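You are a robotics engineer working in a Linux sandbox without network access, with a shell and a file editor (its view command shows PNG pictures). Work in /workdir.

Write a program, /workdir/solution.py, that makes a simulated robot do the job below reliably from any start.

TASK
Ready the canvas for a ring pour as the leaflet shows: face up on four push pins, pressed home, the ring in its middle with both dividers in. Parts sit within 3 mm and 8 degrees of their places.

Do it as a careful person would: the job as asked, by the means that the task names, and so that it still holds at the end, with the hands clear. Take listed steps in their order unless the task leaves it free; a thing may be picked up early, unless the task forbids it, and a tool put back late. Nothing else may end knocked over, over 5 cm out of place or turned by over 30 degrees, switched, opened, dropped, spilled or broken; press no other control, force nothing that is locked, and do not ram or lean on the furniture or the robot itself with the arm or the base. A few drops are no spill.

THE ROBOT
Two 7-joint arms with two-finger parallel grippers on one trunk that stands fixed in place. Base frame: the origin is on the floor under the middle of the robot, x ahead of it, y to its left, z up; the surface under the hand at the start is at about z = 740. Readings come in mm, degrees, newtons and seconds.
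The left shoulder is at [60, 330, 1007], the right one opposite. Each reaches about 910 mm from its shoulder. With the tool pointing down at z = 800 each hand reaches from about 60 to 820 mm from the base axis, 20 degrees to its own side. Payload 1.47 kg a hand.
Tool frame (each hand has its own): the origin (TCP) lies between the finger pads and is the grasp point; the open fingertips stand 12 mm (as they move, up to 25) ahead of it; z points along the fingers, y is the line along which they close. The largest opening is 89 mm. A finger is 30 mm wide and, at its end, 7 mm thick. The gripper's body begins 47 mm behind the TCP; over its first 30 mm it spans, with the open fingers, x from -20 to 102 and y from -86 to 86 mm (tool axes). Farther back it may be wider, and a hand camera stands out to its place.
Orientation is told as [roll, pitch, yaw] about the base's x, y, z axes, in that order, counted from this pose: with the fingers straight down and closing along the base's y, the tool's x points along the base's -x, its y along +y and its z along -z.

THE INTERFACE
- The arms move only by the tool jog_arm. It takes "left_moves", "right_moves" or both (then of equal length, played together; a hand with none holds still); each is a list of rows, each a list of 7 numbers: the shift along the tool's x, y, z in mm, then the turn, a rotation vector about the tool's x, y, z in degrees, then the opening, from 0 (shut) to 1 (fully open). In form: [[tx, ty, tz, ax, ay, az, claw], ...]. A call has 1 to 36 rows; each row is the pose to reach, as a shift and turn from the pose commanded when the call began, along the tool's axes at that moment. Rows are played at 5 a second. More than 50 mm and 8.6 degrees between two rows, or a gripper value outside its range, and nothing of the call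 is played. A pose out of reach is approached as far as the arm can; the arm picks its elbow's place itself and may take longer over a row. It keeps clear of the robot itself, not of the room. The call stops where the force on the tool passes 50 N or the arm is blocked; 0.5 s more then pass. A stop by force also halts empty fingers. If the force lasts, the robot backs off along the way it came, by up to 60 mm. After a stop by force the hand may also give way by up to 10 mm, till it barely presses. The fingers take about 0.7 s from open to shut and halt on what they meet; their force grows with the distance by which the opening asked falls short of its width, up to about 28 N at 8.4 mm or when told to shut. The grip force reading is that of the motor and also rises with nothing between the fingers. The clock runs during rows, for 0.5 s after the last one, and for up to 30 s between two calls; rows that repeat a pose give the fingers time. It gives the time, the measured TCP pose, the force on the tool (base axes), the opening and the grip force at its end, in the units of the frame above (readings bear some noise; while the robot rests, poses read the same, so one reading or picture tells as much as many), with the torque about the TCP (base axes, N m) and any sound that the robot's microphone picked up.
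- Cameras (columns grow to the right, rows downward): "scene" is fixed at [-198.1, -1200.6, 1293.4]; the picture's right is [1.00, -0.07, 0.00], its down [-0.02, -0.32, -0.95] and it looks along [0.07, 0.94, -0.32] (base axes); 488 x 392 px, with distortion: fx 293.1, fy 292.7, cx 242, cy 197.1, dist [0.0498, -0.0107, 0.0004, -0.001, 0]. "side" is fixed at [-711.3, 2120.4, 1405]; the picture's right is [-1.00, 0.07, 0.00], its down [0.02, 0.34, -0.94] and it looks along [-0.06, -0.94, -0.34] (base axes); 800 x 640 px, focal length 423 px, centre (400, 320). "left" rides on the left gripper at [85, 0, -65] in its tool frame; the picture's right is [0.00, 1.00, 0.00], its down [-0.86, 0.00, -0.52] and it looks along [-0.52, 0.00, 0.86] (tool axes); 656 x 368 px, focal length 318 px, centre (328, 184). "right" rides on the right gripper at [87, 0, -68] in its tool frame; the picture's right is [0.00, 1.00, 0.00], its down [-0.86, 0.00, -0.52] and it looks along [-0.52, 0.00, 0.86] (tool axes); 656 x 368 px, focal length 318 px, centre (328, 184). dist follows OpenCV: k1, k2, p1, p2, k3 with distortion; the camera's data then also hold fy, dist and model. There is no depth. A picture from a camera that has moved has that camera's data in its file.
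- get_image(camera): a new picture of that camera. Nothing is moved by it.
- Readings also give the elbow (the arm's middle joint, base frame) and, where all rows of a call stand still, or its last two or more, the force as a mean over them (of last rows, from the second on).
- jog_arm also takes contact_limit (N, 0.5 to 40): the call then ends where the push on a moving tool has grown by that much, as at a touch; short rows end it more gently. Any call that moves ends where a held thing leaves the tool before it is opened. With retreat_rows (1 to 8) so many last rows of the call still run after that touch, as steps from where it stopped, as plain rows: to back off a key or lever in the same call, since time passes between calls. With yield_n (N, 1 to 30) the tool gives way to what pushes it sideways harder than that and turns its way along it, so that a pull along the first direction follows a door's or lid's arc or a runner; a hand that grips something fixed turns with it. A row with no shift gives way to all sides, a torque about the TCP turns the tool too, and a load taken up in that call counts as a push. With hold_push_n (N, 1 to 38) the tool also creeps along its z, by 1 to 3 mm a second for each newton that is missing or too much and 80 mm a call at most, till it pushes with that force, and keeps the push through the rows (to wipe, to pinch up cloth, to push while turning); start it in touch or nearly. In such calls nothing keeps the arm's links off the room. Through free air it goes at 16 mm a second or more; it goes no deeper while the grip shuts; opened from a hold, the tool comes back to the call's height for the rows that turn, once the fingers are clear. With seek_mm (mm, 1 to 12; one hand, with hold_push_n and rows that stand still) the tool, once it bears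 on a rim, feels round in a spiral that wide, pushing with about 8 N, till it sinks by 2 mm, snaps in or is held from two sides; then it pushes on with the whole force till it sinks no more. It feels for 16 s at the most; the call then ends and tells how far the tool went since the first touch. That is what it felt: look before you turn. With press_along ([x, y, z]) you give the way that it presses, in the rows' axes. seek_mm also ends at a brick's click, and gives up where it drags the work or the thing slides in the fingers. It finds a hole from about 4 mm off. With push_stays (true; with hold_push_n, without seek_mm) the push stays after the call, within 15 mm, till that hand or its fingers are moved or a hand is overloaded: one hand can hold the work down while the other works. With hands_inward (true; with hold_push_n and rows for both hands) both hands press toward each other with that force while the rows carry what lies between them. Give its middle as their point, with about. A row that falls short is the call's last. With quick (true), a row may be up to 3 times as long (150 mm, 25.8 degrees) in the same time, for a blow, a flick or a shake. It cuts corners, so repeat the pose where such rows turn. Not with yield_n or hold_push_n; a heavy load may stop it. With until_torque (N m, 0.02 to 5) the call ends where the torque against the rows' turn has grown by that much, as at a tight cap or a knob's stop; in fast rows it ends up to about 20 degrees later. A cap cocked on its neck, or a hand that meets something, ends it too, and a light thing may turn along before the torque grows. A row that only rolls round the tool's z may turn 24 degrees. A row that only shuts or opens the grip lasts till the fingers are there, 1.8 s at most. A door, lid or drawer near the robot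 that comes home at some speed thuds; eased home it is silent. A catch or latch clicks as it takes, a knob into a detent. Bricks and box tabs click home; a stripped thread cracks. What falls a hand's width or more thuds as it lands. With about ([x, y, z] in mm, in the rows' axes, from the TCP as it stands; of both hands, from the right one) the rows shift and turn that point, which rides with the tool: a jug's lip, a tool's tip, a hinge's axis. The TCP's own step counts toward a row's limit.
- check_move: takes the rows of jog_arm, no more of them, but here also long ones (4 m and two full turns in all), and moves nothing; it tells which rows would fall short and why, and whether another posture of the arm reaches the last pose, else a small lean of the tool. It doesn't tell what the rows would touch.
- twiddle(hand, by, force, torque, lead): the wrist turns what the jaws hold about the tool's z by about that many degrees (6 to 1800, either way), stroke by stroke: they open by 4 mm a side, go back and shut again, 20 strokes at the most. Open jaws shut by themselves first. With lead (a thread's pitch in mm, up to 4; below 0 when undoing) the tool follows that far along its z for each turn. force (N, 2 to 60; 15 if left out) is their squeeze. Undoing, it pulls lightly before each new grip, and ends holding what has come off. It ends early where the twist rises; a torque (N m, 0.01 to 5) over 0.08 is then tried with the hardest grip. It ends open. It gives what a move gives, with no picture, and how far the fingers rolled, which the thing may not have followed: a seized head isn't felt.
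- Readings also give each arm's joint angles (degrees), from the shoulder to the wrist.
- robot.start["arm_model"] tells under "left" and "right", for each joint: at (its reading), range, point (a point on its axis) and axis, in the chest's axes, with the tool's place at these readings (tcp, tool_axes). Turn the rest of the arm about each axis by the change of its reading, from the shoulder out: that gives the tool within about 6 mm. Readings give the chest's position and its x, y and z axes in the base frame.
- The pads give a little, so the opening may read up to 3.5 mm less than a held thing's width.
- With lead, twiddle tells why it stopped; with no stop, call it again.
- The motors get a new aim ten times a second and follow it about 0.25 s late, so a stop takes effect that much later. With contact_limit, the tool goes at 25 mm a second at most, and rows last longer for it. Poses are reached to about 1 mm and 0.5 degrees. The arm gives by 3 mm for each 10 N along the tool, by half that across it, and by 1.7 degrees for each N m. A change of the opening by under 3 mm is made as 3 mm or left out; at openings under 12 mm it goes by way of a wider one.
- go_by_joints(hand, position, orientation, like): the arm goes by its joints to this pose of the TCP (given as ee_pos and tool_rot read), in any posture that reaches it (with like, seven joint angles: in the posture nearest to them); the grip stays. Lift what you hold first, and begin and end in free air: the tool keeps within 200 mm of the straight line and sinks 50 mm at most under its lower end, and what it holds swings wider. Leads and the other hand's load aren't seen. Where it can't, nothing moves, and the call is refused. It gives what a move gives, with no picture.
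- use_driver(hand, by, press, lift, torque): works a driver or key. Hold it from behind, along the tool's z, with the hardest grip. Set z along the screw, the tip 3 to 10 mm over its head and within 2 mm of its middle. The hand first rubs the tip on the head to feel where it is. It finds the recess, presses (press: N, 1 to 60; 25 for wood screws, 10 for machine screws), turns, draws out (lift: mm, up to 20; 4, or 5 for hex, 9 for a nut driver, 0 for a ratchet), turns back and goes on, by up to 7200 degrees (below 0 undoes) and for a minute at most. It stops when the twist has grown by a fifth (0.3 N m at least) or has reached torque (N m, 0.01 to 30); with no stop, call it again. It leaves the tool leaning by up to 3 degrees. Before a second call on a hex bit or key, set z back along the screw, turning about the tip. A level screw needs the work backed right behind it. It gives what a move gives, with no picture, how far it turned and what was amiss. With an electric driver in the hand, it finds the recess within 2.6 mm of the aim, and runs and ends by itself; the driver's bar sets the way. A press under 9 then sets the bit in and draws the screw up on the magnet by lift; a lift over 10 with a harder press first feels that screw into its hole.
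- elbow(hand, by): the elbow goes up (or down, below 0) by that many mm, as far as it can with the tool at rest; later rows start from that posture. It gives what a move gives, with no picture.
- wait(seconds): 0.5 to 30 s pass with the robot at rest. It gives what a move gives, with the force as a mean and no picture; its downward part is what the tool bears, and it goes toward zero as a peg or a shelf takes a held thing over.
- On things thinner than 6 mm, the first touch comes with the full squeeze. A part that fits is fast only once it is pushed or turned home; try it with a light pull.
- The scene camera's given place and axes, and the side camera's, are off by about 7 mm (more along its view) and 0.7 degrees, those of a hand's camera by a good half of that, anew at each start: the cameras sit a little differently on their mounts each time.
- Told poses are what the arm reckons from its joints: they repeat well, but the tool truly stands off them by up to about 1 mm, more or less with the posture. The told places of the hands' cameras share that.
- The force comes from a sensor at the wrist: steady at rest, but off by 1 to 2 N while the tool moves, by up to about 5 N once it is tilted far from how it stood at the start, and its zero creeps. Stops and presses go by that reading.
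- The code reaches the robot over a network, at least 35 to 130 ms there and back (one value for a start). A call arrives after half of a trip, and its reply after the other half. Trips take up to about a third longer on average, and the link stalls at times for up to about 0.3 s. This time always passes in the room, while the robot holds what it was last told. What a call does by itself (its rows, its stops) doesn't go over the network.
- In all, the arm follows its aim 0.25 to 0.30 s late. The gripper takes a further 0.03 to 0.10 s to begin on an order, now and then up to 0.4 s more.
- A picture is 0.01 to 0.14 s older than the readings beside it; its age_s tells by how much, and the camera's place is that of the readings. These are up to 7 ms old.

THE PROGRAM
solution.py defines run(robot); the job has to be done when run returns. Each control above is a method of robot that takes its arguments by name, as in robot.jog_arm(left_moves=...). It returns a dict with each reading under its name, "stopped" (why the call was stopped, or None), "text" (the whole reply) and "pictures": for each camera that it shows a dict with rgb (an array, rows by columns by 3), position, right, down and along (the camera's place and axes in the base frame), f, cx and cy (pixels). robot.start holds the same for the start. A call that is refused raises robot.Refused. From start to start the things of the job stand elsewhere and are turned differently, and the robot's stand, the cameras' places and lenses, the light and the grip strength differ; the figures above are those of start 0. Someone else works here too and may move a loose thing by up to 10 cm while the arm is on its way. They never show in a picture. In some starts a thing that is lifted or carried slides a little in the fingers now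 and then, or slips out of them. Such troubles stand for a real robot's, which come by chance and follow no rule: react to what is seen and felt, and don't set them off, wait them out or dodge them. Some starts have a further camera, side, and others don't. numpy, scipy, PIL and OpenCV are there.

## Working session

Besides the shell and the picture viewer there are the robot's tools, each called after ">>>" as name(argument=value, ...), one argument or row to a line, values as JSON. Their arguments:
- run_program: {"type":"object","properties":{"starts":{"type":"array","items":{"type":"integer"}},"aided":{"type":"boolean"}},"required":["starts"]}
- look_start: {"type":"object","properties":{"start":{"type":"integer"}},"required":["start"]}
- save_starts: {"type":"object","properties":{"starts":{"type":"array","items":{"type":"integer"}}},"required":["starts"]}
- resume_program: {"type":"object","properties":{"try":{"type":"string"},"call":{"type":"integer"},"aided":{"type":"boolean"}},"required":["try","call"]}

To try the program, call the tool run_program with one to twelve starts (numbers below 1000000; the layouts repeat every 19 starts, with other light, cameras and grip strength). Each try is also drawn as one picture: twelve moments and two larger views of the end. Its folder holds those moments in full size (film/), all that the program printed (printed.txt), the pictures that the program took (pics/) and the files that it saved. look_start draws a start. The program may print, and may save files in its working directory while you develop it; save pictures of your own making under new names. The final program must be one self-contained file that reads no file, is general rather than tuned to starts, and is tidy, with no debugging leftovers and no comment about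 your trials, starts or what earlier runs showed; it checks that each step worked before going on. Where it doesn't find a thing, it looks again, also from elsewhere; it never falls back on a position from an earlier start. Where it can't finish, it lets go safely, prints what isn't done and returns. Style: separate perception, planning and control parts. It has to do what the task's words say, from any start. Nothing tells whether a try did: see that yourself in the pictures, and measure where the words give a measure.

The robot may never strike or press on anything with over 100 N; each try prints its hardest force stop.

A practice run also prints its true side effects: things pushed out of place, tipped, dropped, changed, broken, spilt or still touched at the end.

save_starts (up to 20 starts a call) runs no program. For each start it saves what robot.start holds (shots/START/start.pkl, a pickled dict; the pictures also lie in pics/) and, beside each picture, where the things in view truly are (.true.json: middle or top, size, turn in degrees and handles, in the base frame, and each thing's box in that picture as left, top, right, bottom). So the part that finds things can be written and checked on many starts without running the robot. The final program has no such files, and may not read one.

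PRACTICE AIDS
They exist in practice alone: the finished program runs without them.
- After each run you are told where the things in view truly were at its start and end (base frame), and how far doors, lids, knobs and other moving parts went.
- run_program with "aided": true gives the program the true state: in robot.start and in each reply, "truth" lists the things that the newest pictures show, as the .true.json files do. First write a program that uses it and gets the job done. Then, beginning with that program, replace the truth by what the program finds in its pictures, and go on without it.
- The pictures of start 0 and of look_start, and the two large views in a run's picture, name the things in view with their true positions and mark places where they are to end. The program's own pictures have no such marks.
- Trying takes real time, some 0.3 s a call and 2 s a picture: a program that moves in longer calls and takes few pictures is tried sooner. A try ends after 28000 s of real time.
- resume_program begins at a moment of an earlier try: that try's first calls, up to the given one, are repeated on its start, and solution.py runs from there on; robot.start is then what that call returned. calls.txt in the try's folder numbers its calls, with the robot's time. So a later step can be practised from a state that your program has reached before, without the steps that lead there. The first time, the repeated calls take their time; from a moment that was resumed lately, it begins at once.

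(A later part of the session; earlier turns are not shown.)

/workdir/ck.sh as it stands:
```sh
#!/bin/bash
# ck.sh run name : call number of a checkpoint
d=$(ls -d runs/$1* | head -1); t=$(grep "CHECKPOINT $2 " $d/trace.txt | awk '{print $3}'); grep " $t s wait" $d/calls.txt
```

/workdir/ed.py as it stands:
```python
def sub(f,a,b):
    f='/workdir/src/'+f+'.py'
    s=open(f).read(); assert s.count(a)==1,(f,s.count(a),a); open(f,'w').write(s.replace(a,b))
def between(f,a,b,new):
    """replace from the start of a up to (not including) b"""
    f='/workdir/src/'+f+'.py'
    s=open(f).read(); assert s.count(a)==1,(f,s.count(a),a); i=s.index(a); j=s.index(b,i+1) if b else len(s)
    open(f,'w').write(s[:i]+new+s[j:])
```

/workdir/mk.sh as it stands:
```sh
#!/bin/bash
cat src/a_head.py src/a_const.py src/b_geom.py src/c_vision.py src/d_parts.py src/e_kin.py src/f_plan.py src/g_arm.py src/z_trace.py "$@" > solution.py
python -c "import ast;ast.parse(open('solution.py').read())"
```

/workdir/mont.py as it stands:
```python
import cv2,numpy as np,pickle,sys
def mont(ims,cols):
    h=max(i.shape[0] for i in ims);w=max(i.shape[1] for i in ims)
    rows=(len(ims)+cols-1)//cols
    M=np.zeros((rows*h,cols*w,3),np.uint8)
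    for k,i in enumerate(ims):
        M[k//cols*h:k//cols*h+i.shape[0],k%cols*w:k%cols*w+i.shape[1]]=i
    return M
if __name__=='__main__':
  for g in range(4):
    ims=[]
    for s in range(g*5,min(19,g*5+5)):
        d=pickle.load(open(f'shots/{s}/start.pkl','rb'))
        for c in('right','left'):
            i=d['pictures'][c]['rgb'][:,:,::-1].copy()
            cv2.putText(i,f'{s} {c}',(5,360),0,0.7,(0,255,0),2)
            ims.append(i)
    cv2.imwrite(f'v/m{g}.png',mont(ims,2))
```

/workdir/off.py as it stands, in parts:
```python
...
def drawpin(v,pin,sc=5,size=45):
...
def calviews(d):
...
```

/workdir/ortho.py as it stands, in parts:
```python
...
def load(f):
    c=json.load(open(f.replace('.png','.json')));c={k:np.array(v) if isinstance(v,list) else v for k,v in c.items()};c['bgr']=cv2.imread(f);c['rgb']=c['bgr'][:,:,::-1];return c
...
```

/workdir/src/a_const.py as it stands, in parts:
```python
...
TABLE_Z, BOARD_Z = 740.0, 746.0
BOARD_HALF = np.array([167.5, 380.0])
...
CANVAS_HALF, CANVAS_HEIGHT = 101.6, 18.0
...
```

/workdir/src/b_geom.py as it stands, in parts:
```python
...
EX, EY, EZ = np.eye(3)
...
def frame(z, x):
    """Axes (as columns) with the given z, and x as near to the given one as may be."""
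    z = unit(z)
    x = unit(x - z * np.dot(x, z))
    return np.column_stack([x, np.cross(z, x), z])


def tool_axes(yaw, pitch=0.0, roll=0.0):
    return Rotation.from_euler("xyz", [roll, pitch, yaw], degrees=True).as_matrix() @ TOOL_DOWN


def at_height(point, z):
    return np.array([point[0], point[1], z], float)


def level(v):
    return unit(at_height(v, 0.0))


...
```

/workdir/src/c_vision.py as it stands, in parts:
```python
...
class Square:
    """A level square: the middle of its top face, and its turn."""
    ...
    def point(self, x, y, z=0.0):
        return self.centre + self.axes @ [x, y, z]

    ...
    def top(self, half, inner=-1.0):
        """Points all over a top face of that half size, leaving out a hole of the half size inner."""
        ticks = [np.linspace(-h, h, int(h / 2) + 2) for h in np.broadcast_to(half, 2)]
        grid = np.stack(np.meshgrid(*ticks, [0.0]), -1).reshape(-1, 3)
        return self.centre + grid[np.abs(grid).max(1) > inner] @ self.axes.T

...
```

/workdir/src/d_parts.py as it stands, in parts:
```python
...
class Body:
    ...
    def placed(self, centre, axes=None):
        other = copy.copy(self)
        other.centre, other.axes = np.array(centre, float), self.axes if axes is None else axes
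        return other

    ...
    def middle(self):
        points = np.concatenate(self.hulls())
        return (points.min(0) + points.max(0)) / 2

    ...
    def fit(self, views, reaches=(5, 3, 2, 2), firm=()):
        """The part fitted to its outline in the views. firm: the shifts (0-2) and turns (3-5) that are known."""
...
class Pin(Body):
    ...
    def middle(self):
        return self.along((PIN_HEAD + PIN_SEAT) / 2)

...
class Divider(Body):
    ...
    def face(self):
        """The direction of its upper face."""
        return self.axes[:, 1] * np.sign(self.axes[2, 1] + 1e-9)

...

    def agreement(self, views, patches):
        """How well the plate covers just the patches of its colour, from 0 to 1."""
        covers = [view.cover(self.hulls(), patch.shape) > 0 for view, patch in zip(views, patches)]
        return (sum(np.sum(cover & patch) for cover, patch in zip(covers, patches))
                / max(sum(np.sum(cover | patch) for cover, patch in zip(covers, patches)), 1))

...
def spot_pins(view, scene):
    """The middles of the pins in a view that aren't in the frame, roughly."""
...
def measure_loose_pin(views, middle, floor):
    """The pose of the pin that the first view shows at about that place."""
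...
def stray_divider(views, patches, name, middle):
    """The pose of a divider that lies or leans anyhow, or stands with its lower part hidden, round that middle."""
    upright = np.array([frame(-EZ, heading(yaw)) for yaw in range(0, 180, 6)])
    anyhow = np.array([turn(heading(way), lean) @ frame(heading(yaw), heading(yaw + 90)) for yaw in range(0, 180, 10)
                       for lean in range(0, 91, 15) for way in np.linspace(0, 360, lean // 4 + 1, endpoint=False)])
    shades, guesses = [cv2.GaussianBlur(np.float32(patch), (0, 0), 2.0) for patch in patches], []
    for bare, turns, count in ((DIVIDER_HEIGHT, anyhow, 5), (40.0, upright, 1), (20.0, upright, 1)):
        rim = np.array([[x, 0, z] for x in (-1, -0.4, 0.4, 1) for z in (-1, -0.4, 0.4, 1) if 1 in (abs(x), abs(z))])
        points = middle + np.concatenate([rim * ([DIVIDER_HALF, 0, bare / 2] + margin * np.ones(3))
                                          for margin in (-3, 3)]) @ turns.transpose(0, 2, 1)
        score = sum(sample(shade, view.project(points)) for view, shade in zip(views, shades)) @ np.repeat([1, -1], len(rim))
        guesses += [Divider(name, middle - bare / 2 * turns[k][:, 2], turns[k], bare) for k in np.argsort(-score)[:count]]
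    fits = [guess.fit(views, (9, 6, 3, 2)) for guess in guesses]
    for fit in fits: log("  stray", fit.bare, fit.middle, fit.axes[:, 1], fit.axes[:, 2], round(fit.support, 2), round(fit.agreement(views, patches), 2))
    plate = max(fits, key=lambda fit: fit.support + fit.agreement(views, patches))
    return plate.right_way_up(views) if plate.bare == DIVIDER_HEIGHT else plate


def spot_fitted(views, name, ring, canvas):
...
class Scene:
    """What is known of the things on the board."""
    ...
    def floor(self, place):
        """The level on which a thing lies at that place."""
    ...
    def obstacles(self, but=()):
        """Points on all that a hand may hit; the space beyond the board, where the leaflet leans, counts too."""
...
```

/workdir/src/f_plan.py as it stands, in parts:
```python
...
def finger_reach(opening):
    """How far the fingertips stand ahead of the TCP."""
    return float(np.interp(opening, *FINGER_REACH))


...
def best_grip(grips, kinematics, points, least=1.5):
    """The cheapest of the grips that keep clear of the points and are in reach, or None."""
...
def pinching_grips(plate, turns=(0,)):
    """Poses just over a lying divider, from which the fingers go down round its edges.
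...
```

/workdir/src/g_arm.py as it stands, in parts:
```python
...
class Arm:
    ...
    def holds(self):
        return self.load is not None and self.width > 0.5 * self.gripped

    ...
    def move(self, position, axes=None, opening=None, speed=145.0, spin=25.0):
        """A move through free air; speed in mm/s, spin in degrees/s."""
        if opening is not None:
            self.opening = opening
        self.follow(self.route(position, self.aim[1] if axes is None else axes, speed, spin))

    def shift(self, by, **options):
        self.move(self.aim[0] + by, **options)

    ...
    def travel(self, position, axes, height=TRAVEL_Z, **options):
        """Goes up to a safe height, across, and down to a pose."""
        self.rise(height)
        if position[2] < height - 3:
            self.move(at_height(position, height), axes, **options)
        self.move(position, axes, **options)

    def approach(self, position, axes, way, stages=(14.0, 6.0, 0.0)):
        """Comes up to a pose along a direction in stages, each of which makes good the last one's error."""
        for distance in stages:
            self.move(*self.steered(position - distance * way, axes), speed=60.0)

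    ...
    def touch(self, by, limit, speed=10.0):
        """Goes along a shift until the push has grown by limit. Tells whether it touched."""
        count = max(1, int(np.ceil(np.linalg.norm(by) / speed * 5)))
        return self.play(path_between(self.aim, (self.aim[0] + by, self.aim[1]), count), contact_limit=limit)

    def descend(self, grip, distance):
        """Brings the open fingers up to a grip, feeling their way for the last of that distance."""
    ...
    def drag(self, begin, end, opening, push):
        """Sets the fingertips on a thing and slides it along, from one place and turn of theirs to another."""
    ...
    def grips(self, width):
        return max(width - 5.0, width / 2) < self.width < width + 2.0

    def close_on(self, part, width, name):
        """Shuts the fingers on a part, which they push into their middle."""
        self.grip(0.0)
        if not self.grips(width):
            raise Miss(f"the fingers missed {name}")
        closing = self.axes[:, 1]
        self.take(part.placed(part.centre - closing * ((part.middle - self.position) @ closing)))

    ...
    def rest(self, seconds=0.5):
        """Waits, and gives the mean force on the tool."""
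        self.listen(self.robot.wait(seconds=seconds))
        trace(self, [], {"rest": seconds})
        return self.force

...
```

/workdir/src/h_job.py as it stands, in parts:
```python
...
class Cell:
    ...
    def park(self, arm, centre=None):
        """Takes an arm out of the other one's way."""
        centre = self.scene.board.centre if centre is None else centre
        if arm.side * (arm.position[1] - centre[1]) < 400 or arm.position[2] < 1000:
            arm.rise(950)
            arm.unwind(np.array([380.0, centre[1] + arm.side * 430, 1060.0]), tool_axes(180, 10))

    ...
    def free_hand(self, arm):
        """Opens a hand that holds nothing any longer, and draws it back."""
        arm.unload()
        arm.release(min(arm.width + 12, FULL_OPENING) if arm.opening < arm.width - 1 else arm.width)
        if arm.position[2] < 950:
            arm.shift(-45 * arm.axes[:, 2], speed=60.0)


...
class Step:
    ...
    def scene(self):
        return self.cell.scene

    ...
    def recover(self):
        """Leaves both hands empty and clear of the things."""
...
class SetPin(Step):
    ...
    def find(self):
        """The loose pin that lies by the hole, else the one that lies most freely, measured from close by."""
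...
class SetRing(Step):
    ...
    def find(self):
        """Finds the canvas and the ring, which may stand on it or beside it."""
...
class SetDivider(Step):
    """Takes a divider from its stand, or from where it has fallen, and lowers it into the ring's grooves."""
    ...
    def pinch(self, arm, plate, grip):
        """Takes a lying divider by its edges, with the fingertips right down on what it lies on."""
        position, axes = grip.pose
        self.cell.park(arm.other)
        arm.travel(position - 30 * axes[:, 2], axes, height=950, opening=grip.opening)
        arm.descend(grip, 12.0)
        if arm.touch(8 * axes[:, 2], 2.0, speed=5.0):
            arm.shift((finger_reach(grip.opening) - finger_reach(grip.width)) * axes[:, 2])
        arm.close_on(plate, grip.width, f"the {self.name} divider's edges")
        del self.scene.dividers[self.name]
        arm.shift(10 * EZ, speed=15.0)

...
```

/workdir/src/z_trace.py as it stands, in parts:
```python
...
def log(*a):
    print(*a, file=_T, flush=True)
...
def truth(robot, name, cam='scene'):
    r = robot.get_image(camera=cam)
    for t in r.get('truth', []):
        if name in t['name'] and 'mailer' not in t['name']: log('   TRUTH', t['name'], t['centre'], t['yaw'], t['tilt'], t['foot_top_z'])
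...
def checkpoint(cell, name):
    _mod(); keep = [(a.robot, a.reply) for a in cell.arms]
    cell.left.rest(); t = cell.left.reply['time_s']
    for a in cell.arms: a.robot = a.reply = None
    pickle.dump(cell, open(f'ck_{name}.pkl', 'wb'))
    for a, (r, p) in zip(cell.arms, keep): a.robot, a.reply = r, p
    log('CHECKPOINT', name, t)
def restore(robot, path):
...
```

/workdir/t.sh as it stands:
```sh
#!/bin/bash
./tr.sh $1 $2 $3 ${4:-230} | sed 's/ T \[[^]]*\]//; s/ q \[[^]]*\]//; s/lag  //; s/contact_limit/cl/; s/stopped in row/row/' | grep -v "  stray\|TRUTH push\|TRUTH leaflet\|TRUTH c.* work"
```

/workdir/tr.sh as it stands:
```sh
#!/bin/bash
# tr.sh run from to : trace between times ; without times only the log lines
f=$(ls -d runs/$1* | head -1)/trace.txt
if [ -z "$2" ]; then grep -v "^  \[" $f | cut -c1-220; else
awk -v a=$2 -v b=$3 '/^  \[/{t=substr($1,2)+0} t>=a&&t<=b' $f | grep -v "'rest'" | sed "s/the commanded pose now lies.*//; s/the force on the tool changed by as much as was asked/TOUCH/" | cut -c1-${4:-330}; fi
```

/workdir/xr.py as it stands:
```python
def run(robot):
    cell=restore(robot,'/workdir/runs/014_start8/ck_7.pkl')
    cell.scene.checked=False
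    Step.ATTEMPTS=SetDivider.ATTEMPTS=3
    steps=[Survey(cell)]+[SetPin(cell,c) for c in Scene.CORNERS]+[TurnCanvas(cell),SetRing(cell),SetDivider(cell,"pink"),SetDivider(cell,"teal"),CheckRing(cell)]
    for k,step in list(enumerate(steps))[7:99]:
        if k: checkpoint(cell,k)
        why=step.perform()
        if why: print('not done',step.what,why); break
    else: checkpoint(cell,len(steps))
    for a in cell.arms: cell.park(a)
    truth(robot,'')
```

```bash
cd /workdir && cat > x3.py <<'EOF'
def run(robot):
    cell=restore(robot,'/workdir/runs/014_start8/ck_7.pkl'); cell.scene.checked=False
    step=SetDivider(cell,'pink'); arm=cell.left
    step.recover()
    plate=step.find()
    truth(robot,'pink')
    plate.axes=frame(level(plate.axes[:,2]),np.cross(EZ,plate.axes[:,2]))
    points=np.concatenate([cell.scene.obstacles(but=[plate]), cell.scene.board.top(BOARD_HALF)])
    grip=best_grip(pinching_grips(plate), arm.kinematics, points)
    position,axes=grip.pose
    cell.park(arm.other)
    arm.travel(position - 30 * axes[:, 2], axes, height=950, opening=grip.opening)
    arm.descend(grip,12.0)
    arm.touch(8*axes[:,2],2.0,speed=5.0); z0=arm.position[2]
    log('touched',z0,'reckoned',position[2]-2.5-1.2-finger_reach(51)+finger_reach(60))
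    checkpoint(cell,'p')
    for close,back in [(48,0),(48,0.6),(48,1.2),(0,0),(0,0.6),(48,1.8),(48,2.4),(48,3.0),(0,1.2),(0,1.8),(0,2.4)]:
        arm.move(at_height(position,z0+8),axes,opening=60.0); arm.grip(60.0)
        arm.approach(at_height(position,z0+back),axes,-EZ,(4.0,0.0))
        log('TEST',close,back,arm.position[2]-z0)
        arm.grip(close)
        try:
            arm.shift(5*EZ,speed=15.0); arm.rest(1.0); truth(robot,'pink')
            arm.shift(-4.5*EZ,speed=15.0)
        except Miss as m: log(m)
        arm.grip(60.0)
EOF
./mk.sh src/h_job.py x3.py
```

```text
(no output)
```

>>> resume_program(
  try="014_start8",
  call=605,
  aided=true,
)

```text
start 8: the program ran to its end; ended at 1141 s after 132 calls; force stops 0; side effects: none; picture: runs/018_start8/film.png
truly, at the start (base frame, mm): primed canvas middle [414.0, -71.0, 755.0], turned -90.0 degrees; pouring ring middle [303.0, -319.0, 769.0], turned 34.0 degrees; pink divider middle [454.0, -261.0, 776.0], turned 0.0 degrees; teal divider middle [454.0, -331.0, 776.0], turned 0.0 degrees; push pin middle [450.0, 275.0, 755.0], turned 11.0 degrees; push pin middle [261.0, 25.0, 755.0], turned -88.0 degrees; push pin middle [273.0, 203.0, 755.0], turned 98.0 degrees; push pin middle [345.0, 270.0, 755.0], turned 85.0 degrees; canvas work board middle [392.0, -71.0, 751.0], turned -90.0 degrees; leaflet middle [719.0, -52.0, 873.0], turned -92.0 degrees
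truly, at the end (base frame, mm): primed canvas middle [408.0, -78.0, 777.0], turned -92.0 degrees; pouring ring middle [408.0, -77.0, 809.0], turned -2.0 degrees; pink divider middle [419.0, -145.0, 787.0], turned 0.0 degrees; teal divider middle [454.0, -331.0, 776.0], turned 0.0 degrees; push pin middle [497.0, 6.0, 762.0], turned 97.0 degrees; push pin middle [319.0, -161.0, 762.0], turned 166.0 degrees; push pin middle [325.0, 11.0, 762.0], turned 78.0 degrees; push pin middle [492.0, -167.0, 762.0], turned 79.0 degrees; canvas work board middle [392.0, -71.0, 751.0], turned -90.0 degrees; leaflet middle [719.0, -52.0, 873.0], turned -92.0 degrees; clock work board middle [698.0, -60.0, 568.0], turned -90.0 degrees; teal mailer left inner wall middle [385.0, -731.0, 741.0], turned to 0.0 degrees (shut 90.0, open 0.0); teal mailer left wall top middle [385.0, -765.0, 741.0], turned to 0.0 degrees (shut 90.0, open 0.0); teal mailer left outer wall middle [385.0, -800.0, 741.0], turned to -0.0 degrees (shut 90.0, open 0.0); mounting panel middle [665.0, -60.0, 444.0], turned -90.0 degrees
truly, parts that move: teal mailer left inner wall turns from 90 (shut) to 0 (open) degrees: 0 at the start, 0 to 0 on the way, 0 at the end; teal mailer left wall top turns from 90 (shut) to 0 (open) degrees: 0 at the start, 0 to 0 on the way, 0 at the end; teal mailer left outer wall turns from 90 (shut) to 0 (open) degrees: -0 at the start, -0 to -0 on the way, -0 at the end
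```

```bash
cd /workdir && ./t.sh 018_start8 0 2000 150 | grep -A6 "TEST\|touched" | grep -v "^--" | cut -c1-130 | grep -v "w 59\|w 60"
```

```text
touched 807.6235634373264 reckoned 806.8951109843151
CHECKPOINT p 1023.6
TEST 48 0 0.3000000000000682
  [1029.3] l n4  at [419.0, -135.1, 809.4] [0.2, 0.0, -89.7] F [0.4, 0.5, 3.6] w 50.7 17.7 lag 
  [1030.3] l n2  at [418.2, -134.6, 812.2] [0.1, 0.1, -89.7] F [-0.3, 0.2, -0.1] w 50.7 18.1 
   TRUTH pink divider [419.0, -142.0, 791.0] 0.0 90 [789.0, 792.0]
  [1033.0] l n2  at [418.5, -135.0, 809.4] [0.2, 0.0, -89.7] F [-0.4, 0.2, 2.8] w 50.7 17.9 la
TEST 48 0.6 0.6000000000000227
  [1040.2] l n4  at [419.1, -134.0, 809.5] [0.0, -0.4, -90.2] F [0.3, -0.2, 2.8] w 51.3 17.6 la
  [1041.2] l n2  at [419.4, -134.0, 813.0] [0.1, -0.5, -90.2] F [-0.3, 0.1, 0.1] w 51.3 16.9 
   TRUTH pink divider [419.0, -142.0, 791.0] -1.0 90 [790.0, 792.0]
  [1043.9] l n2  at [419.3, -134.4, 809.4] [0.1, -0.4, -90.2] F [-0.1, 0.2, 1.9] w 51.3 17.4 la
TEST 48 1.2 1.1000000000000227
  [1051.2] l n4  at [419.3, -134.6, 809.5] [-0.2, -0.2, -90.2] F [-0.8, 0.5, 2.9] w 51.3 17.9 
  [1052.2] l n2  at [419.2, -134.3, 813.6] [-0.2, -0.3, -90.2] F [-0.3, 0.1, 0.1] w 51.3 17.9 l
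   TRUTH pink divider [419.0, -143.0, 791.0] 0.0 90 [790.0, 793.0]
  [1055.0] l n2  at [419.0, -134.4, 809.6] [-0.2, -0.2, -90.2] F [-0.4, 0.4, 2.2] w 51.3 17.2
TEST 0 0 0.3000000000000682
  [1062.1] l n4  at [419.8, -134.6, 809.1] [0.2, 0.0, -90.1] F [0.7, 0.1, 3.3] w 50.7 27.7 lag 
  [1063.1] l n2  at [419.0, -134.3, 812.2] [0.3, 0.1, -90.1] F [-0.1, 0.1, 0.0] w 50.7 28.0 
   TRUTH pink divider [420.0, -142.0, 790.0] 0.0 90 [789.0, 792.0]
  [1065.8] l n2  at [419.2, -134.6, 809.2] [0.2, 0.1, -90.2] F [-0.5, 0.5, 3.0] w 50.7 27.6 lag
TEST 0 0.6 0.5
  [1072.9] l n4  at [418.8, -134.2, 809.2] [0.1, -0.3, -90.1] F [0.1, 0.1, 2.5] w 51.3 27.6 lag 
  [1074.0] l n2  at [418.3, -133.9, 812.5] [0.0, -0.3, -90.1] F [0.1, 0.2, 0.2] w 50.7 28.1 la
   TRUTH pink divider [419.0, -142.0, 791.0] 0.0 90 [790.0, 792.0]
  [1076.7] l n2  at [418.4, -134.3, 809.1] [0.1, -0.3, -90.1] F [-0.6, 1.0, 2.1] w 50.7 27.7 la
TEST 48 1.8 1.7000000000000455
  [1084.1] l n4  at [419.3, -133.6, 809.5] [-0.1, 0.4, -90.2] F [-0.2, 0.1, 0.2] w 50.7 16.7 la
  [1085.1] l n2  at [419.0, -134.4, 815.1] [-0.1, 0.4, -90.2] F [-0.1, 0.1, -0.1] w 50.7 16.4 l
   TRUTH pink divider [419.0, -144.0, 793.0] 0.0 90 [791.0, 794.0]
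  [1087.8] l n2  at [419.4, -133.7, 810.1] [-0.1, 0.4, -90.2] F [-0.3, 0.0, 0.1] w 50.7 17.1 l
TEST 48 2.4 1.6000000000000227
  [1095.1] l n4  at [418.8, -134.0, 809.4] [-0.3, 0.0, -90.1] F [-0.1, 0.0, 0.2] w 50.7 17.8 la
  [1096.1] l n2  at [419.5, -134.5, 814.0] [-0.3, 0.0, -90.1] F [-0.2, 0.1, -0.1] w 50.7 17.5
   TRUTH pink divider [420.0, -144.0, 792.0] 0.0 90 [791.0, 793.0]
  [1098.8] l n2  at [419.8, -133.9, 809.5] [-0.3, 0.0, -90.1] F [-0.2, 0.0, 0.2] w 50.7 17.0 la
TEST 48 3.0 2.8999999999999773
  [1106.4] l n4  at [418.7, -134.4, 811.2] [-0.5, 0.0, -90.1] F [0.7, -0.2, 2.4] w 47.9 0.0 lag
  [1107.4] l n2  at [417.9, -133.9, 815.3] [-0.4, 0.0, -90.1] F [-0.2, 0.0, 0.0] w 47.9 0.0 la
   TRUTH pink divider [415.0, -144.0, 788.0] 0.0 90 [786.0, 789.0]
  [1110.1] l n2  at [418.0, -134.1, 811.6] [-0.4, 0.1, -90.1] F [-0.2, 0.0, 0.6] w 47.9 0.0 l
TEST 0 1.2 2.0
  [1117.7] l n4  at [419.4, -135.0, 812.6] [-0.3, 0.0, -90.1] F [-0.2, 1.0, 7.2] w 0.0 22.0 la
  [1118.9] l n2  at [418.1, -134.3, 813.6] [-0.5, 0.0, -90.1] F [0.0, -0.1, 0.2] w 0.0 19.9 lag 
the left hand was stopped on its way
TEST 0 1.8 2.5
  [1126.6] l n4  at [419.5, -135.2, 812.8] [-0.2, 0.1, -90.2] F [-1.0, 0.6, 6.1] w 0.0 22.1 lag
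  [1127.7] l n2  at [419.0, -134.2, 813.6] [-0.3, 0.1, -90.2] F [0.0, 0.0, 0.0] w 0.0 21.4 
the left hand was stopped on its way
TEST 0 2.4 1.8999999999999773
  [1135.1] l n4  at [418.8, -134.3, 809.7] [-0.2, 0.1, -90.1] F [-0.2, 0.1, 0.2] w 50.7 28.1 l
  [1136.1] l n2  at [418.4, -134.4, 814.9] [-0.2, 0.1, -90.2] F [-0.3, 0.0, -0.1] w 50.7 27.6 l
   TRUTH pink divider [419.0, -145.0, 793.0] 0.0 90 [792.0, 794.0]
  [1138.8] l n2  at [419.1, -134.2, 810.4] [-0.2, 0.1, -90.2] F [-0.2, 0.0, -0.1] w 50.7 27.4 
```

```bash
cd /workdir && cat > e8.py <<'EOF'
from ed import *
sub('g_arm',"self.load is not None and self.width > 0.5 * self.gripped","self.load is not None and self.width > (self.opening + self.gripped) / 2")
sub('g_arm',"max(width - 5.0, width / 2) < self.width","max(width - 5.0, (self.opening + width) / 2) < self.width")
sub('g_arm','''    def close_on(self, part, width, name):
        """Shuts the fingers on a part, which they push into their middle."""
        self.grip(0.0)''','''    def close_on(self, part, width, name, opening=0.0):
        """Shuts the fingers on a part, which they push into their middle."""
        self.grip(opening)''')
sub('h_job',"if arm.opening < arm.width - 1 else arm.width)","if arm.opening <= max(arm.width - 1, 0) else arm.width)")
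sub('h_job','''        if arm.touch(8 * axes[:, 2], 2.0, speed=5.0):
            arm.shift((finger_reach(grip.opening) - finger_reach(grip.width)) * axes[:, 2])
        arm.close_on(plate, grip.width, f"the {self.name} divider's edges")''','''        arm.touch(8 * axes[:, 2], 2.0, speed=5.0)
        arm.close_on(plate, grip.width, f"the {self.name} divider's edges", grip.width - 4)''')
sub('d_parts','''    plate = max(fits, key=lambda fit: fit.support + fit.agreement(views, patches))
''','''    plate = max(fits, key=lambda fit: fit.support + fit.agreement(views, patches))
    if plate.face[2] > 0.997:
        plate = plate.laid_flat()
''')
sub('d_parts','''    def agreement(self''','''    def laid_flat(self):
        down = level(self.axes[:, 2])
        return self.placed(self.middle - self.bare / 2 * down, frame(down, level(self.axes[:, 0])))

    def agreement(self''')
EOF
python e8.py; ./t.sh 017_start20 795 925 200 | grep -v "^  \[.* r n.*w 8[89]" | head -50; ./ck.sh 014_start9 6; ./ck.sh 014_start9 5
```

```text
  [797.2] l n36  at [482.7, 178.0, 865.0] [-68.4, 0.2, -9.8] F [1.3, 1.0, -2.1] w 26.5 0.2 
MISS what the left hand held has slipped out
   TRUTH primed canvas [456.0, 74.0, 813.0] -105.0 156 [763.0, 863.0]
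   TRUTH pouring ring [340.0, -152.0, 769.0] -13.0 0 [746.0, 792.0]
   TRUTH pink divider [513.0, -100.0, 776.0] 0.0 0 [746.0, 806.0]
   TRUTH teal divider [513.0, -170.0, 776.0] 0.0 0 [746.0, 806.0]
  [802.4] l n6  at [482.6, 178.2, 864.7] [-68.3, 0.2, -9.9] F [1.2, 1.2, -1.8] w 26.5 0.2 
  [803.9] l n4  at [482.6, 178.2, 864.7] [-68.3, 0.2, -9.9] F [1.1, 1.4, -1.8] w 26.5 0.3 
  [805.3] l n4  at [489.5, 219.3, 881.1] [-68.3, 0.2, -9.8] F [1.2, 0.9, -1.2] w 26.5 0.0 heard: thud
  [807.2] r n6  at [380.6, -338.9, 1060.4] [0.4, 9.8, -179.6] F [-0.7, 0.3, -0.5] w 43.6 0.0 
  [808.7] r n4  at [380.6, -338.9, 1060.4] [0.4, 9.8, -179.6] F [-0.7, 0.2, -0.7] w 43.6 0.1 
  [810.1] l n4  at [489.8, 219.8, 950.6] [-68.2, 0.2, -9.8] F [1.0, 1.1, -1.4] w 26.5 0.0 
  [816.4] l n28  at [401.0, 464.1, 1039.8] [14.6, -1.4, -148.1] F [0.9, 0.2, -0.9] w 26.5 0.1 
  [819.3] l n11  at [381.4, 520.5, 1059.7] [0.3, 9.9, 179.7] F [0.8, 0.0, -0.7] w 26.5 0.1 
canvas False 0.372702956199646 [199.36  99.01 764.  ] 0.0 0.0
canvas True 0.9881762862205505 [457.51  91.74 786.05] -14.339250765609897 1.0
  [832.0] l n16  at [456.6, 91.3, 950.7] [0.1, 0.1, 165.5] F [0.5, 0.2, -0.5] w 70.4 0.0 
  [833.5] l n4  at [456.7, 91.3, 840.2] [0.1, 0.1, 165.5] F [0.9, 0.1, -0.7] w 70.4 0.1 
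  [836.8] l n15 {'cl': 2.0} at [457.1, 91.4, 804.6] [0.0, 0.1, 165.5] F [0.7, 0.5, 0.0] w 70.4 0.4 row 14 (left hand):
  [838.9] l n7 {'hold_push_n': 5.0} at [466.7, 89.5, 804.5] [0.0, 0.1, 179.9] F [-1.1, -0.1, 4.4] w 70.7 0.6 
  [840.4] l n4  at [467.9, 90.5, 848.6] [0.0, 0.1, -180.0] F [0.5, 0.0, -0.8] w 70.4 0.0 
  [842.2] l n6  at [466.9, 90.8, 949.3] [0.0, 0.1, -179.9] F [0.4, 0.0, -0.9] w 70.4 0.0 
  [846.1] l n16  at [379.7, 521.7, 1059.5] [0.3, 9.9, -180.0] F [0.7, 0.0, -0.8] w 70.4 0.0 
canvas False 0.3717588186264038 [199.43 101.7  764.  ] 0.0 0.0
canvas True 0.9883328080177307 [461.5   89.27 786.05] -12.207584141658353 1.0
  [859.0] l n16  at [462.9, 89.9, 949.6] [0.2, 0.2, 168.2] F [0.5, 0.3, -1.1] w 70.4 0.0 
  [860.5] l n4  at [462.0, 90.1, 839.0] [0.1, -0.2, 167.8] F [0.7, 0.3, -0.9] w 70.4 0.1 
  [863.8] l n15 {'cl': 2.0} at [462.2, 90.2, 805.0] [0.1, -0.1, 167.8] F [0.9, 0.4, -0.1] w 70.4 0.1 row 13 (left hand
  [865.7] l n6 {'hold_push_n': 5.0} at [467.4, 90.1, 804.9] [0.0, 0.1, -179.6] F [0.4, -0.2, 2.3] w 70.0 0.8 
  [867.2] l n4  at [466.8, 90.8, 848.1] [0.0, 0.1, -179.5] F [0.6, 0.3, -1.1] w 70.0 0.0 
  [869.1] l n6  at [467.6, 90.6, 948.9] [0.0, 0.1, -179.4] F [0.6, 0.0, -0.8] w 70.0 0.0 
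  [873.0] l n16  at [380.2, 521.2, 1059.2] [-0.1, 9.9, 180.0] F [0.8, 0.1, -1.1] w 70.0 0.0 
canvas False 0.3699779212474823 [199.59 102.27 764.  ] 0.0 0.0
canvas True 0.9875361323356628 [462.2   89.31 786.05] -12.12223765110659 1.0
  [885.6] l n16  at [462.7, 88.7, 949.1] [-0.1, -0.1, 168.1] F [0.5, 0.2, -0.8] w 70.0 0.0 
  [887.3] l n4  at [462.3, 89.0, 839.0] [-0.1, -0.1, 168.1] F [0.6, 0.1, -0.7] w 70.0 0.1 
  [890.6] l n15 {'cl': 2.0} at [462.7, 89.6, 804.9] [0.0, -0.1, 168.1] F [0.4, 0.6, 0.2] w 70.0 0.1 row 14 (left hand
  [892.5] l n6 {'hold_push_n': 5.0} at [467.6, 89.1, 804.5] [0.1, 0.1, 179.9] F [-1.1, 0.4, 5.8] w 70.4 2.1 
  [894.0] l n4  at [466.3, 90.3, 846.9] [0.1, 0.1, -179.9] F [0.5, 0.2, -0.9] w 70.0 0.0 
  [895.8] l n6  at [467.1, 90.5, 948.2] [0.1, 0.1, -179.9] F [0.9, 0.1, -0.8] w 70.0 0.1 
  [899.7] l n16  at [377.5, 521.0, 1058.4] [0.2, 9.6, -179.4] F [0.7, 0.0, -1.1] w 70.0 0.1 
canvas False 0.3648826777935028 [198.05 102.83 764.  ] 0.3993305073312625 0.041666666666666664
canvas True 0.9879446029663086 [462.25  89.22 786.05] -12.080816258213178 1.0
  [912.4] l n16  at [462.3, 89.1, 948.3] [0.1, 0.0, 168.3] F [0.5, 0.1, -0.8] w 70.0 0.2 
  [913.9] l n4  at [461.0, 89.7, 837.6] [0.0, -0.5, 168.3] F [0.8, 0.3, -0.7] w 70.0 0.1 
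  [917.1] l n15 {'cl': 2.0} at [461.3, 89.7, 804.9] [0.0, -0.4, 168.3] F [0.3, 0.0, -0.2] w 70.0 0.3 row 13 (left hand
  [919.0] l n6 {'hold_push_n': 5.0} at [468.1, 89.6, 804.8] [0.2, -0.1, -179.5] F [-1.2, -0.1, 5.3] w 70.4 1.0 
  [920.4] l n4  at [467.2, 90.4, 847.1] [0.0, -0.4, -179.3] F [0.3, 0.3, -0.7] w 70.0 0.0 
MISS the canvas doesn't lie flat in its place
   TRUTH primed canvas [464.0, 89.0, 777.0] -102.0 180 [768.0, 786.0]
365 588.3 s wait
326 498.8 s wait
```

```bash
cd /workdir && ./t.sh 017_start25 460 512 220 | head -60; ls runs/017_start25/pics | tail -30 | tr '\n' ' '; grep -n "get_image" runs/017_start25/calls.txt | awk '$2>455 && $2<520' | head -20
```

```text
  [460.3] l n1  at [429.4, -121.6, 866.4] [0.2, -38.3, -90.1] F [0.1, 0.8, 0.1] w 88.7 0.1 
CHAOS Pin right [436.0, -206.0, 824.7] [0.3, -4.7, 90.4]
  [462.5] r n10  at [436.0, -206.0, 824.7] [0.3, -4.7, 90.4] F [0.2, 0.3, 0.4] w 23.6 0.1 
MISS what the right hand held has slipped out
   TRUTH primed canvas [516.0, -127.0, 755.0] -90.0 0 [746.0, 764.0]
   TRUTH pouring ring [558.0, -478.0, 769.0] -179.0 0 [746.0, 792.0]
   TRUTH pink divider [559.0, -317.0, 776.0] 1.0 0 [746.0, 806.0]
   TRUTH teal divider [560.0, -387.0, 776.0] 1.0 0 [746.0, 806.0]
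  [467.7] l n6  at [430.3, -122.0, 866.1] [0.2, -38.2, -90.2] F [0.0, 0.5, 0.1] w 88.7 0.0 
  [469.1] l n4  at [430.3, -122.0, 866.1] [0.2, -38.2, -90.2] F [0.1, 0.6, -0.1] w 88.7 0.0 
  [470.6] l n4  at [430.2, -93.7, 901.0] [0.2, -38.2, -90.1] F [0.2, 0.7, 0.0] w 88.7 0.1 
  [472.4] r n6  at [435.8, -205.7, 823.8] [0.4, -4.7, 90.4] F [0.2, 0.3, 0.4] w 23.6 0.0 
  [473.9] r n4  at [435.8, -205.8, 823.8] [0.4, -4.7, 90.4] F [0.4, 0.2, 0.2] w 23.6 0.0 
  [475.3] r n4  at [435.9, -210.2, 868.6] [0.4, -4.7, 90.4] F [0.2, 0.0, -0.1] w 23.6 0.1 
  [477.0] r n5  at [435.2, -209.7, 949.3] [0.4, -4.7, 90.4] F [-0.1, 0.1, 0.3] w 23.6 0.0 
  [478.3] r n3  at [435.5, -210.0, 999.2] [0.4, -4.7, 90.4] F [0.2, 0.0, -0.1] w 23.6 0.1 
  [481.9] r n0 {'unwind': array([-34., -23.,  -4., 127.,   5.,  69., -39.])} at [379.9, -557.4, 1059.4] [0.0, 10.1, 179.8] F [0.2, 0.4, 0.2] w 23.6 0.1 lag [ -56.4
  [482.7] r n1  at [380.0, -557.3, 1059.8] [0.1, 10.2, -179.8] F [0.4, 0.1, 0.1] w 23.6 0.0 
  [484.0] l n3  at [429.7, -94.2, 950.1] [0.3, -38.2, -90.1] F [0.1, 0.4, -0.1] w 88.7 0.0 
  [489.2] l n23  at [476.2, 42.1, 1074.6] [0.2, 31.3, -179.8] F [-0.4, -0.5, -0.7] w 88.7 0.0 
frame [ 514.67 -126.69  764.  ] -0.08766816963302551 0.8194444444444444
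spots [array([ 467.45, -191.98,  756.95])]
  [493.6] l n12  at [455.1, -192.3, 853.0] [0.1, 15.3, 180.0] F [-0.6, -0.3, 0.1] w 88.7 0.0 
  [499.3] l n19  at [468.5, -179.3, 853.9] [-0.3, 15.1, 89.9] F [-0.2, 0.5, 0.2] w 88.7 0.0 
pin [ 469.13 -182.08  758.62] [ 0.09 -0.08  0.99] 0.44
block [493.25 100.68 758.  ] 0.23474908622005872 0.0
shifting grip 30.0 18.9 0.0 [-1.07  0.93 11.8 ]
  [502.2] l n2  at [468.3, -179.9, 879.9] [-0.2, 15.0, 89.9] F [0.1, 0.0, 0.6] w 88.7 0.1 
  [503.6] l n3  at [470.0, -183.5, 879.4] [-0.1, 0.1, 89.9] F [0.0, -0.1, 0.8] w 44.8 0.0 
  [504.8] l n3  at [470.4, -182.7, 810.8] [-0.2, 0.0, 89.9] F [-0.2, 0.2, 0.9] w 44.8 0.0 
last look 0.8036156296730042 [0.93 0.38 0.25]
  [507.5] l n1  at [468.9, -182.1, 800.5] [-0.2, 0.0, 89.9] F [0.0, 0.2, 0.8] w 29.6 0.0 
  [508.4] l n1  at [469.4, -182.7, 792.9] [0.3, -0.1, 90.4] F [-0.4, 0.0, 0.7] w 29.6 0.0 
  [510.2] l n8 {'cl': 4.0} at [469.4, -181.7, 781.1] [0.4, -0.1, 90.4] F [-0.2, 0.8, 2.1] w 29.6 0.2 row 6 (left hand): TOUCH; 
MISS a finger came down on something
   TRUTH primed canvas [516.0, -127.0, 755.0] -90.0 0 [746.0, 764.0]
   TRUTH pouring ring [558.0, -478.0, 769.0] -179.0 0 [746.0, 792.0]
   TRUTH pink divider [559.0, -317.0, 776.0] 1.0 0 [746.0, 806.0]
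   TRUTH teal divider [560.0, -387.0, 776.0] 1.0 0 [746.0, 806.0]
523_left.json 523_left.png 526_left.json 526_left.png 529_left.json 529_left.png 534_left.json 534_left.png 540_scene.json 540_scene.png 550_left.json 550_left.png 553_left.json 553_left.png 556_left.json 556_left.png 567_left.json 567_left.png 570_left.json 570_left.png 580_left.json 580_left.png 584_left.json 584_left.png 589_left.json 589_left.png 597_scene.json 597_scene.png 608_scene.json 608_scene.png 301:301 464.2 s get_image
316:316 490.5 s get_image
319:319 494.9 s get_image
322:322 500.6 s get_image
327:327 506.1 s get_image
332:332 512.0 s get_image
```

```bash
cd /workdir && ./tr.sh 017_start25 460 760 200 | grep "TRUTH push\|^pin\|MISS\|grip" | head -50; python - <<'EOF'
from PIL import Image
ims=[Image.open(f'/workdir/runs/017_start25/pics/{n}_left.png') for n in (319,322,327)]
W=Image.new('RGB',(656*2,368*2))
for k,i in enumerate(ims): W.paste(i,((k%2)*656,(k//2)*368))
W.save('/workdir/v/s25.png')
EOF
```

```text
MISS what the right hand held has slipped out
   TRUTH push pin [601.0, -40.0, 770.0] 98.0 0 [754.0, 786.0]
   TRUTH push pin [429.0, -41.0, 771.0] 99.0 0 [755.0, 787.0]
   TRUTH push pin [470.0, -185.0, 761.0] 71.0 47 [741.0, 781.0]
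   TRUTH push pin [603.0, -212.0, 770.0] 102.0 0 [754.0, 786.0]
pin [ 469.13 -182.08  758.62] [ 0.09 -0.08  0.99] 0.44
shifting grip 30.0 18.9 0.0 [-1.07  0.93 11.8 ]
MISS a finger came down on something
   TRUTH push pin [601.0, -40.0, 770.0] 98.0 0 [754.0, 786.0]
   TRUTH push pin [429.0, -42.0, 771.0] 99.0 0 [755.0, 787.0]
   TRUTH push pin [470.0, -185.0, 761.0] 70.0 47 [741.0, 781.0]
   TRUTH push pin [603.0, -212.0, 770.0] 102.0 0 [754.0, 786.0]
pin [ 469.26 -182.1   759.16] [ 0.08 -0.09  0.99] 0.48
shifting grip 30.0 18.9 0.0 [-0.93  1.09 11.8 ]
MISS a finger came down on something
   TRUTH push pin [601.0, -40.0, 770.0] 98.0 0 [754.0, 786.0]
   TRUTH push pin [429.0, -42.0, 771.0] 99.0 0 [755.0, 787.0]
   TRUTH push pin [470.0, -185.0, 761.0] 70.0 47 [741.0, 781.0]
   TRUTH push pin [603.0, -212.0, 770.0] 102.0 0 [754.0, 786.0]
pin [ 469.27 -182.54  760.11] [ 0.08 -0.1   0.99] 0.46
shifting grip 30.0 18.9 0.0 [-0.9   1.26 11.8 ]
MISS a finger came down on something
   TRUTH push pin [601.0, -40.0, 770.0] 98.0 0 [754.0, 786.0]
   TRUTH push pin [429.0, -42.0, 771.0] 99.0 0 [755.0, 787.0]
   TRUTH push pin [470.0, -185.0, 761.0] 68.0 47 [741.0, 781.0]
   TRUTH push pin [603.0, -213.0, 770.0] 102.0 0 [754.0, 786.0]
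pin [ 469.64 -182.54  758.94] [-0.07  0.01  1.  ] 0.42
shifting grip 30.0 18.9 0.0 [ 0.88 -0.08 11.81]
MISS a finger came down on something
   TRUTH push pin [601.0, -40.0, 770.0] 98.0 0 [754.0, 786.0]
   TRUTH push pin [429.0, -42.0, 771.0] 99.0 0 [755.0, 787.0]
   TRUTH push pin [470.0, -185.0, 761.0] 68.0 47 [741.0, 781.0]
   TRUTH push pin [603.0, -213.0, 770.0] 102.0 0 [754.0, 786.0]
pin [ 471.89 -193.2   766.33] [ 0.14 -0.1  -0.98] 0.43
shifting grip 30.0 18.9 0.0 [  5.08   1.48 -30.17]
MISS a pin has been moved
   TRUTH push pin [601.0, -40.0, 770.0] 98.0 0 [754.0, 786.0]
   TRUTH push pin [429.0, -42.0, 771.0] 99.0 0 [755.0, 787.0]
   TRUTH push pin [470.0, -185.0, 761.0] 68.0 47 [741.0, 781.0]
   TRUTH push pin [603.0, -213.0, 770.0] 102.0 0 [754.0, 786.0]
pin [ 469.47 -184.51  765.04] [ 0.01 -0.16  0.99] 0.45
shifting grip 30.0 18.9 0.0 [-0.13  1.97 11.79]
MISS a finger came down on something
   TRUTH push pin [601.0, -40.0, 770.0] 98.0 0 [754.0, 786.0]
   TRUTH push pin [429.0, -42.0, 771.0] 99.0 0 [755.0, 787.0]
   TRUTH push pin [471.0, -185.0, 761.0] 67.0 48 [741.0, 781.0]
   TRUTH push pin [603.0, -213.0, 770.0] 102.0 0 [754.0, 786.0]
pin [ 469.85 -182.64  758.4 ] [-0.06 -0.02  1.  ] 0.4
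shifting grip 30.0 18.9 0.0 [ 0.69  0.24 11.82]
MISS a finger came down on somethingTraceback (most recent call last):
  File "<stdin>", line 2, in <module>
    fp = builtins.open(filename, "rb")
FileNotFoundError: [Errno 2] No such file or directory: '/workdir/runs/017_start25/pics/319_left.png'
```

View /workdir/v/s25.png

```text
The path /workdir/v/s25.png does not exist. Please provide a valid path.
```

```bash
cd /workdir && cat off.py; ls runs/017_start25/pics | grep left.png | tr '\n' ' '; sed -n 312,330p runs/017_start25/calls.txt | cut -c1-100; for f in runs/017_start25/pics/4[0-9]*_left.json; do echo $f $(python -c "import json;d=json.load(open('$f'));print([round(v) for v in d['position']])"); done
```

```text
import json,glob,os,sys,time
for f in ['a_head','a_const','b_geom','c_vision','d_parts','d_ring','e_kin','f_plan']:
    if os.path.exists(f'/workdir/src/{f}.py'): exec(compile(open(f'/workdir/src/{f}.py').read(),f,'exec'))
from mont import mont
def log(*a): pass
np.set_printoptions(suppress=True,linewidth=200,precision=2)
def loadpic(f):
    c=json.load(open(f.replace('.png','.json')));c['rgb']=cv2.imread(f)[:,:,::-1].copy();return c
def runviews(d,mounts=None):
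    mounts=mounts or {'left':Mount(),'right':Mount()}
    out=[]
    for f in sorted(glob.glob(d+'/pics/*.png')):
        n=f.split('_')[-1][:-4]
        if n in mounts and not f.split('/')[-1].startswith('000'):
            v=View(loadpic(f),mounts[n]);v.name=f.split('/')[-1];out.append(v)
    return out,mounts
def bgr(v): return np.ascontiguousarray(v.rgb[:,:,::-1]).astype(np.uint8)
def calib(V,k0=2,n=5):
    sq=max((spot_frame(v) for v in V[:2]),key=lambda m:m[0])[1];out={}
    for nm,vs in (('left',V[k0:k0+n]),('right',V[k0+n:k0+2*n])):
        out[nm],sh=fit_square(vs,sq,frame_edges,(9,4,3),[vs[0].mount],(1,1,1,1));vs[0].mount.gains=white_balance(vs,out[nm])
    for v in V:
        sh=np.log(cv2.GaussianBlur(v.rgb,(0,0),0.7)*v.mount.gains+8);v.red=sh[...,0]-sh[...,1];v.blue=sh[...,2]-sh[...,1]
        v.told_position[2]-=out['left' if 'left' in v.name else 'right'].centre[2]-764
    return out
def drawpin(v,pin,sc=5,size=45):
    c=np.round(v.project(pin.middle)).astype(int)-size
    im=cv2.warpAffine(bgr(v),np.float32([[sc,0,-sc*c[0]],[0,sc,-sc*c[1]]]),(int(2*size*sc),)*2,flags=cv2.INTER_CUBIC)
    im=(255*(im/255.)**.7).astype(np.uint8)
    pts,f,n,g=pin.edges(v,2)
    for p in v.project(pin.outline(v.position)[0]): cv2.circle(im,tuple(np.round((p-c)*sc).astype(int)),1,(0,255,0),-1)
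    for p in f[g]: cv2.circle(im,tuple(np.round((p-c)*sc).astype(int)),1,(255,255,0),-1)
    if isinstance(pin,Pin): cv2.circle(im,tuple(np.round((v.project(pin.along(PIN_TIP))-c)*sc).astype(int)),3,(0,255,255),1)
    return im
def truths(s):
    T={}
    for f in glob.glob(f'shots/{s}/pics/*.true.json'):
        for t in json.load(open(f))['things']:T[t['name']]=t
    return T
import pickle
def calviews(d):
    c=pickle.load(open(d+'/cal.pkl','rb'));M={};O={}
    for n,(off,err,g) in zip(('left','right'),c[:2]):
        M[n]=Mount();M[n].error=err;M[n].gains=g;O[n]=off
    V={}
    for f in sorted(glob.glob(d+'/pics/*.png')):
        k,n=f.split('/')[-1][:-4].split('_')
        if n in M and int(k): V[int(k)]=View(loadpic(f),M[n],O[n])
    return V,Square(c[2],c[3])
000_left.png 007_left.png 019_left.png 023_left.png 027_left.png 031_left.png 035_left.png 063_left.png 074_left.png 077_left.png 081_left.png 087_left.png 102_left.png 121_left.png 154_left.png 158_left.png 161_left.png 167_left.png 180_left.png 199_left.png 227_left.png 230_left.png 234_left.png 240_left.png 255_left.png 273_left.png 301_left.png 305_left.png 308_left.png 313_left.png 326_left.png 358_left.png 361_left.png 364_left.png 369_left.png 384_left.png 387_left.png 391_left.png 396_left.png 413_left.png 416_left.png 419_left.png 425_left.png 440_left.png 443_left.png 446_left.png 452_left.png 469_left.png 472_left.png 475_left.png 481_left.png 494_left.png 497_left.png 500_left.png 506_left.png 523_left.png 526_left.png 529_left.png 534_left.png 550_left.png 553_left.png 556_left.png 567_left.png 570_left.png 580_left.png 584_left.png 589_left.png 312 482.7 s jog_arm
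313 484.0 s jog_arm
314 489.2 s jog_arm
315 490.3 s wait
316 490.5 s get_image
317 493.6 s jog_arm
318 494.7 s wait
319 494.9 s get_image
320 499.3 s jog_arm
321 500.4 s wait
322 500.6 s get_image
323 502.2 s jog_arm
324 503.6 s jog_arm
325 504.8 s jog_arm
326 506.0 s wait
327 506.1 s get_image
328 507.5 s jog_arm
329 508.4 s jog_arm
330 510.2 s jog_arm
runs/017_start25/pics/413_left.json [515, 42, 1177]
runs/017_start25/pics/416_left.json [520, -192, 941]
runs/017_start25/pics/419_left.json [468, -245, 940]
runs/017_start25/pics/425_left.json [469, -269, 880]
runs/017_start25/pics/440_left.json [515, 41, 1178]
runs/017_start25/pics/443_left.json [520, -190, 941]
runs/017_start25/pics/446_left.json [468, -245, 940]
runs/017_start25/pics/452_left.json [469, -268, 878]
runs/017_start25/pics/469_left.json [515, 42, 1178]
runs/017_start25/pics/472_left.json [521, -193, 940]
runs/017_start25/pics/475_left.json [469, -246, 940]
runs/017_start25/pics/481_left.json [385, -194, 905]
runs/017_start25/pics/494_left.json [515, 42, 1178]
runs/017_start25/pics/497_left.json [521, -192, 940]
```

```bash
cd /workdir && cat > t20.py <<'EOF'
from off import *
V,cv=calviews('runs/017_start25')
vs=[V[416],V[419]]
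sc=Scene(cv,Square([493,100,758],0)); sc.filled=[(1,1),(-1,1),(1,-1)]
sp=spot_pins(vs[0],sc); print(sp)
pin=measure_loose_pin(vs,sp[0],sc.floor(sp[0])); print(pin.centre,pin.axis,pin.support)
ims=[drawpin(v,pin) for v in vs+[V[425]]]
cv2.imwrite('v/s25.png',np.hstack(ims))
EOF
python t20.py
```

```text
[array([ 468.77, -186.69,  756.95])]
[ 469.27 -182.54  760.11] [ 0.08 -0.1   0.99] 0.46281187466771073
```

View /workdir/v/s25.png

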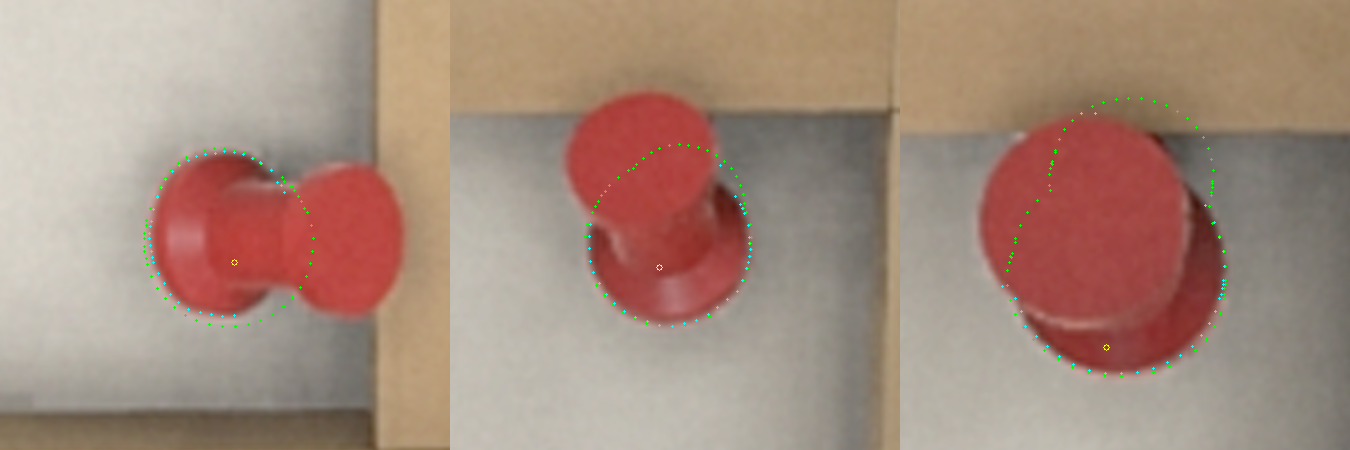

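```bash
cd /workdir && grep -h "^pin " runs/01[347]_*/trace.txt | awk '{print $NF}' | sort -n | uniq -c | awk '{printf "%s:%s ",$2,$1}'; echo
cat > x3.py <<'EOF'
def run(robot):
    cell=restore(robot,'/workdir/runs/014_start8/ck_7.pkl'); cell.scene.checked=False
    step=SetDivider(cell,'pink'); arm=cell.right
    step.recover()
    plate=step.find(); cell.park(cell.left)
    truth(robot,'pink')
    top=plate.middle+[0,-8,0]
    for push,way in ((2.0,-EX),(5.0,EX),(10.0,-EX)):
        axes=frame(-EZ,EX)
        log('TEST plate',push)
        arm.drag((top,axes),(top+15*way,axes),0.0,push); arm.rest(); truth(robot,'pink'); truth(robot,'primed')
    c=cell.scene.canvas
    for push,way in ((5.0,-EX),(10.0,EY)):
        log('TEST canvas top',push)
        arm.drag((c.point(0,60),tool_axes(180)),(c.point(0,60)+30*way,tool_axes(180)),30.0,push); arm.rest(); truth(robot,'primed')
    log('TEST canvas side')
    p=at_height(c.point(0,CANVAS_HALF+50),BOARD_Z+12)
    arm=cell.left; cell.park(cell.right)
    arm.drag((p,tool_axes(90)),(p-60*EY,tool_axes(90)),70.0,1.0); arm.rest(); truth(robot,'')
EOF
./mk.sh src/h_job.py x3.py
```

```text
0.4:1 0.42:1 0.43:1 0.44:1 0.45:1 0.46:1 0.47:1 0.48:1 0.49:1 0.67:1 0.68:1 0.69:2 0.7:1 0.71:2 0.72:1 0.73:1 0.75:1 0.76:1 0.77:2 0.78:3 0.79:3 0.8:4 0.81:5 0.82:2 0.83:5 0.84:9 0.85:6 0.86:11 0.87:18 0.88:8 0.89:12 0.9:19 0.91:12 0.92:14 0.93:14 0.94:13 0.95:12 0.96:5 
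```

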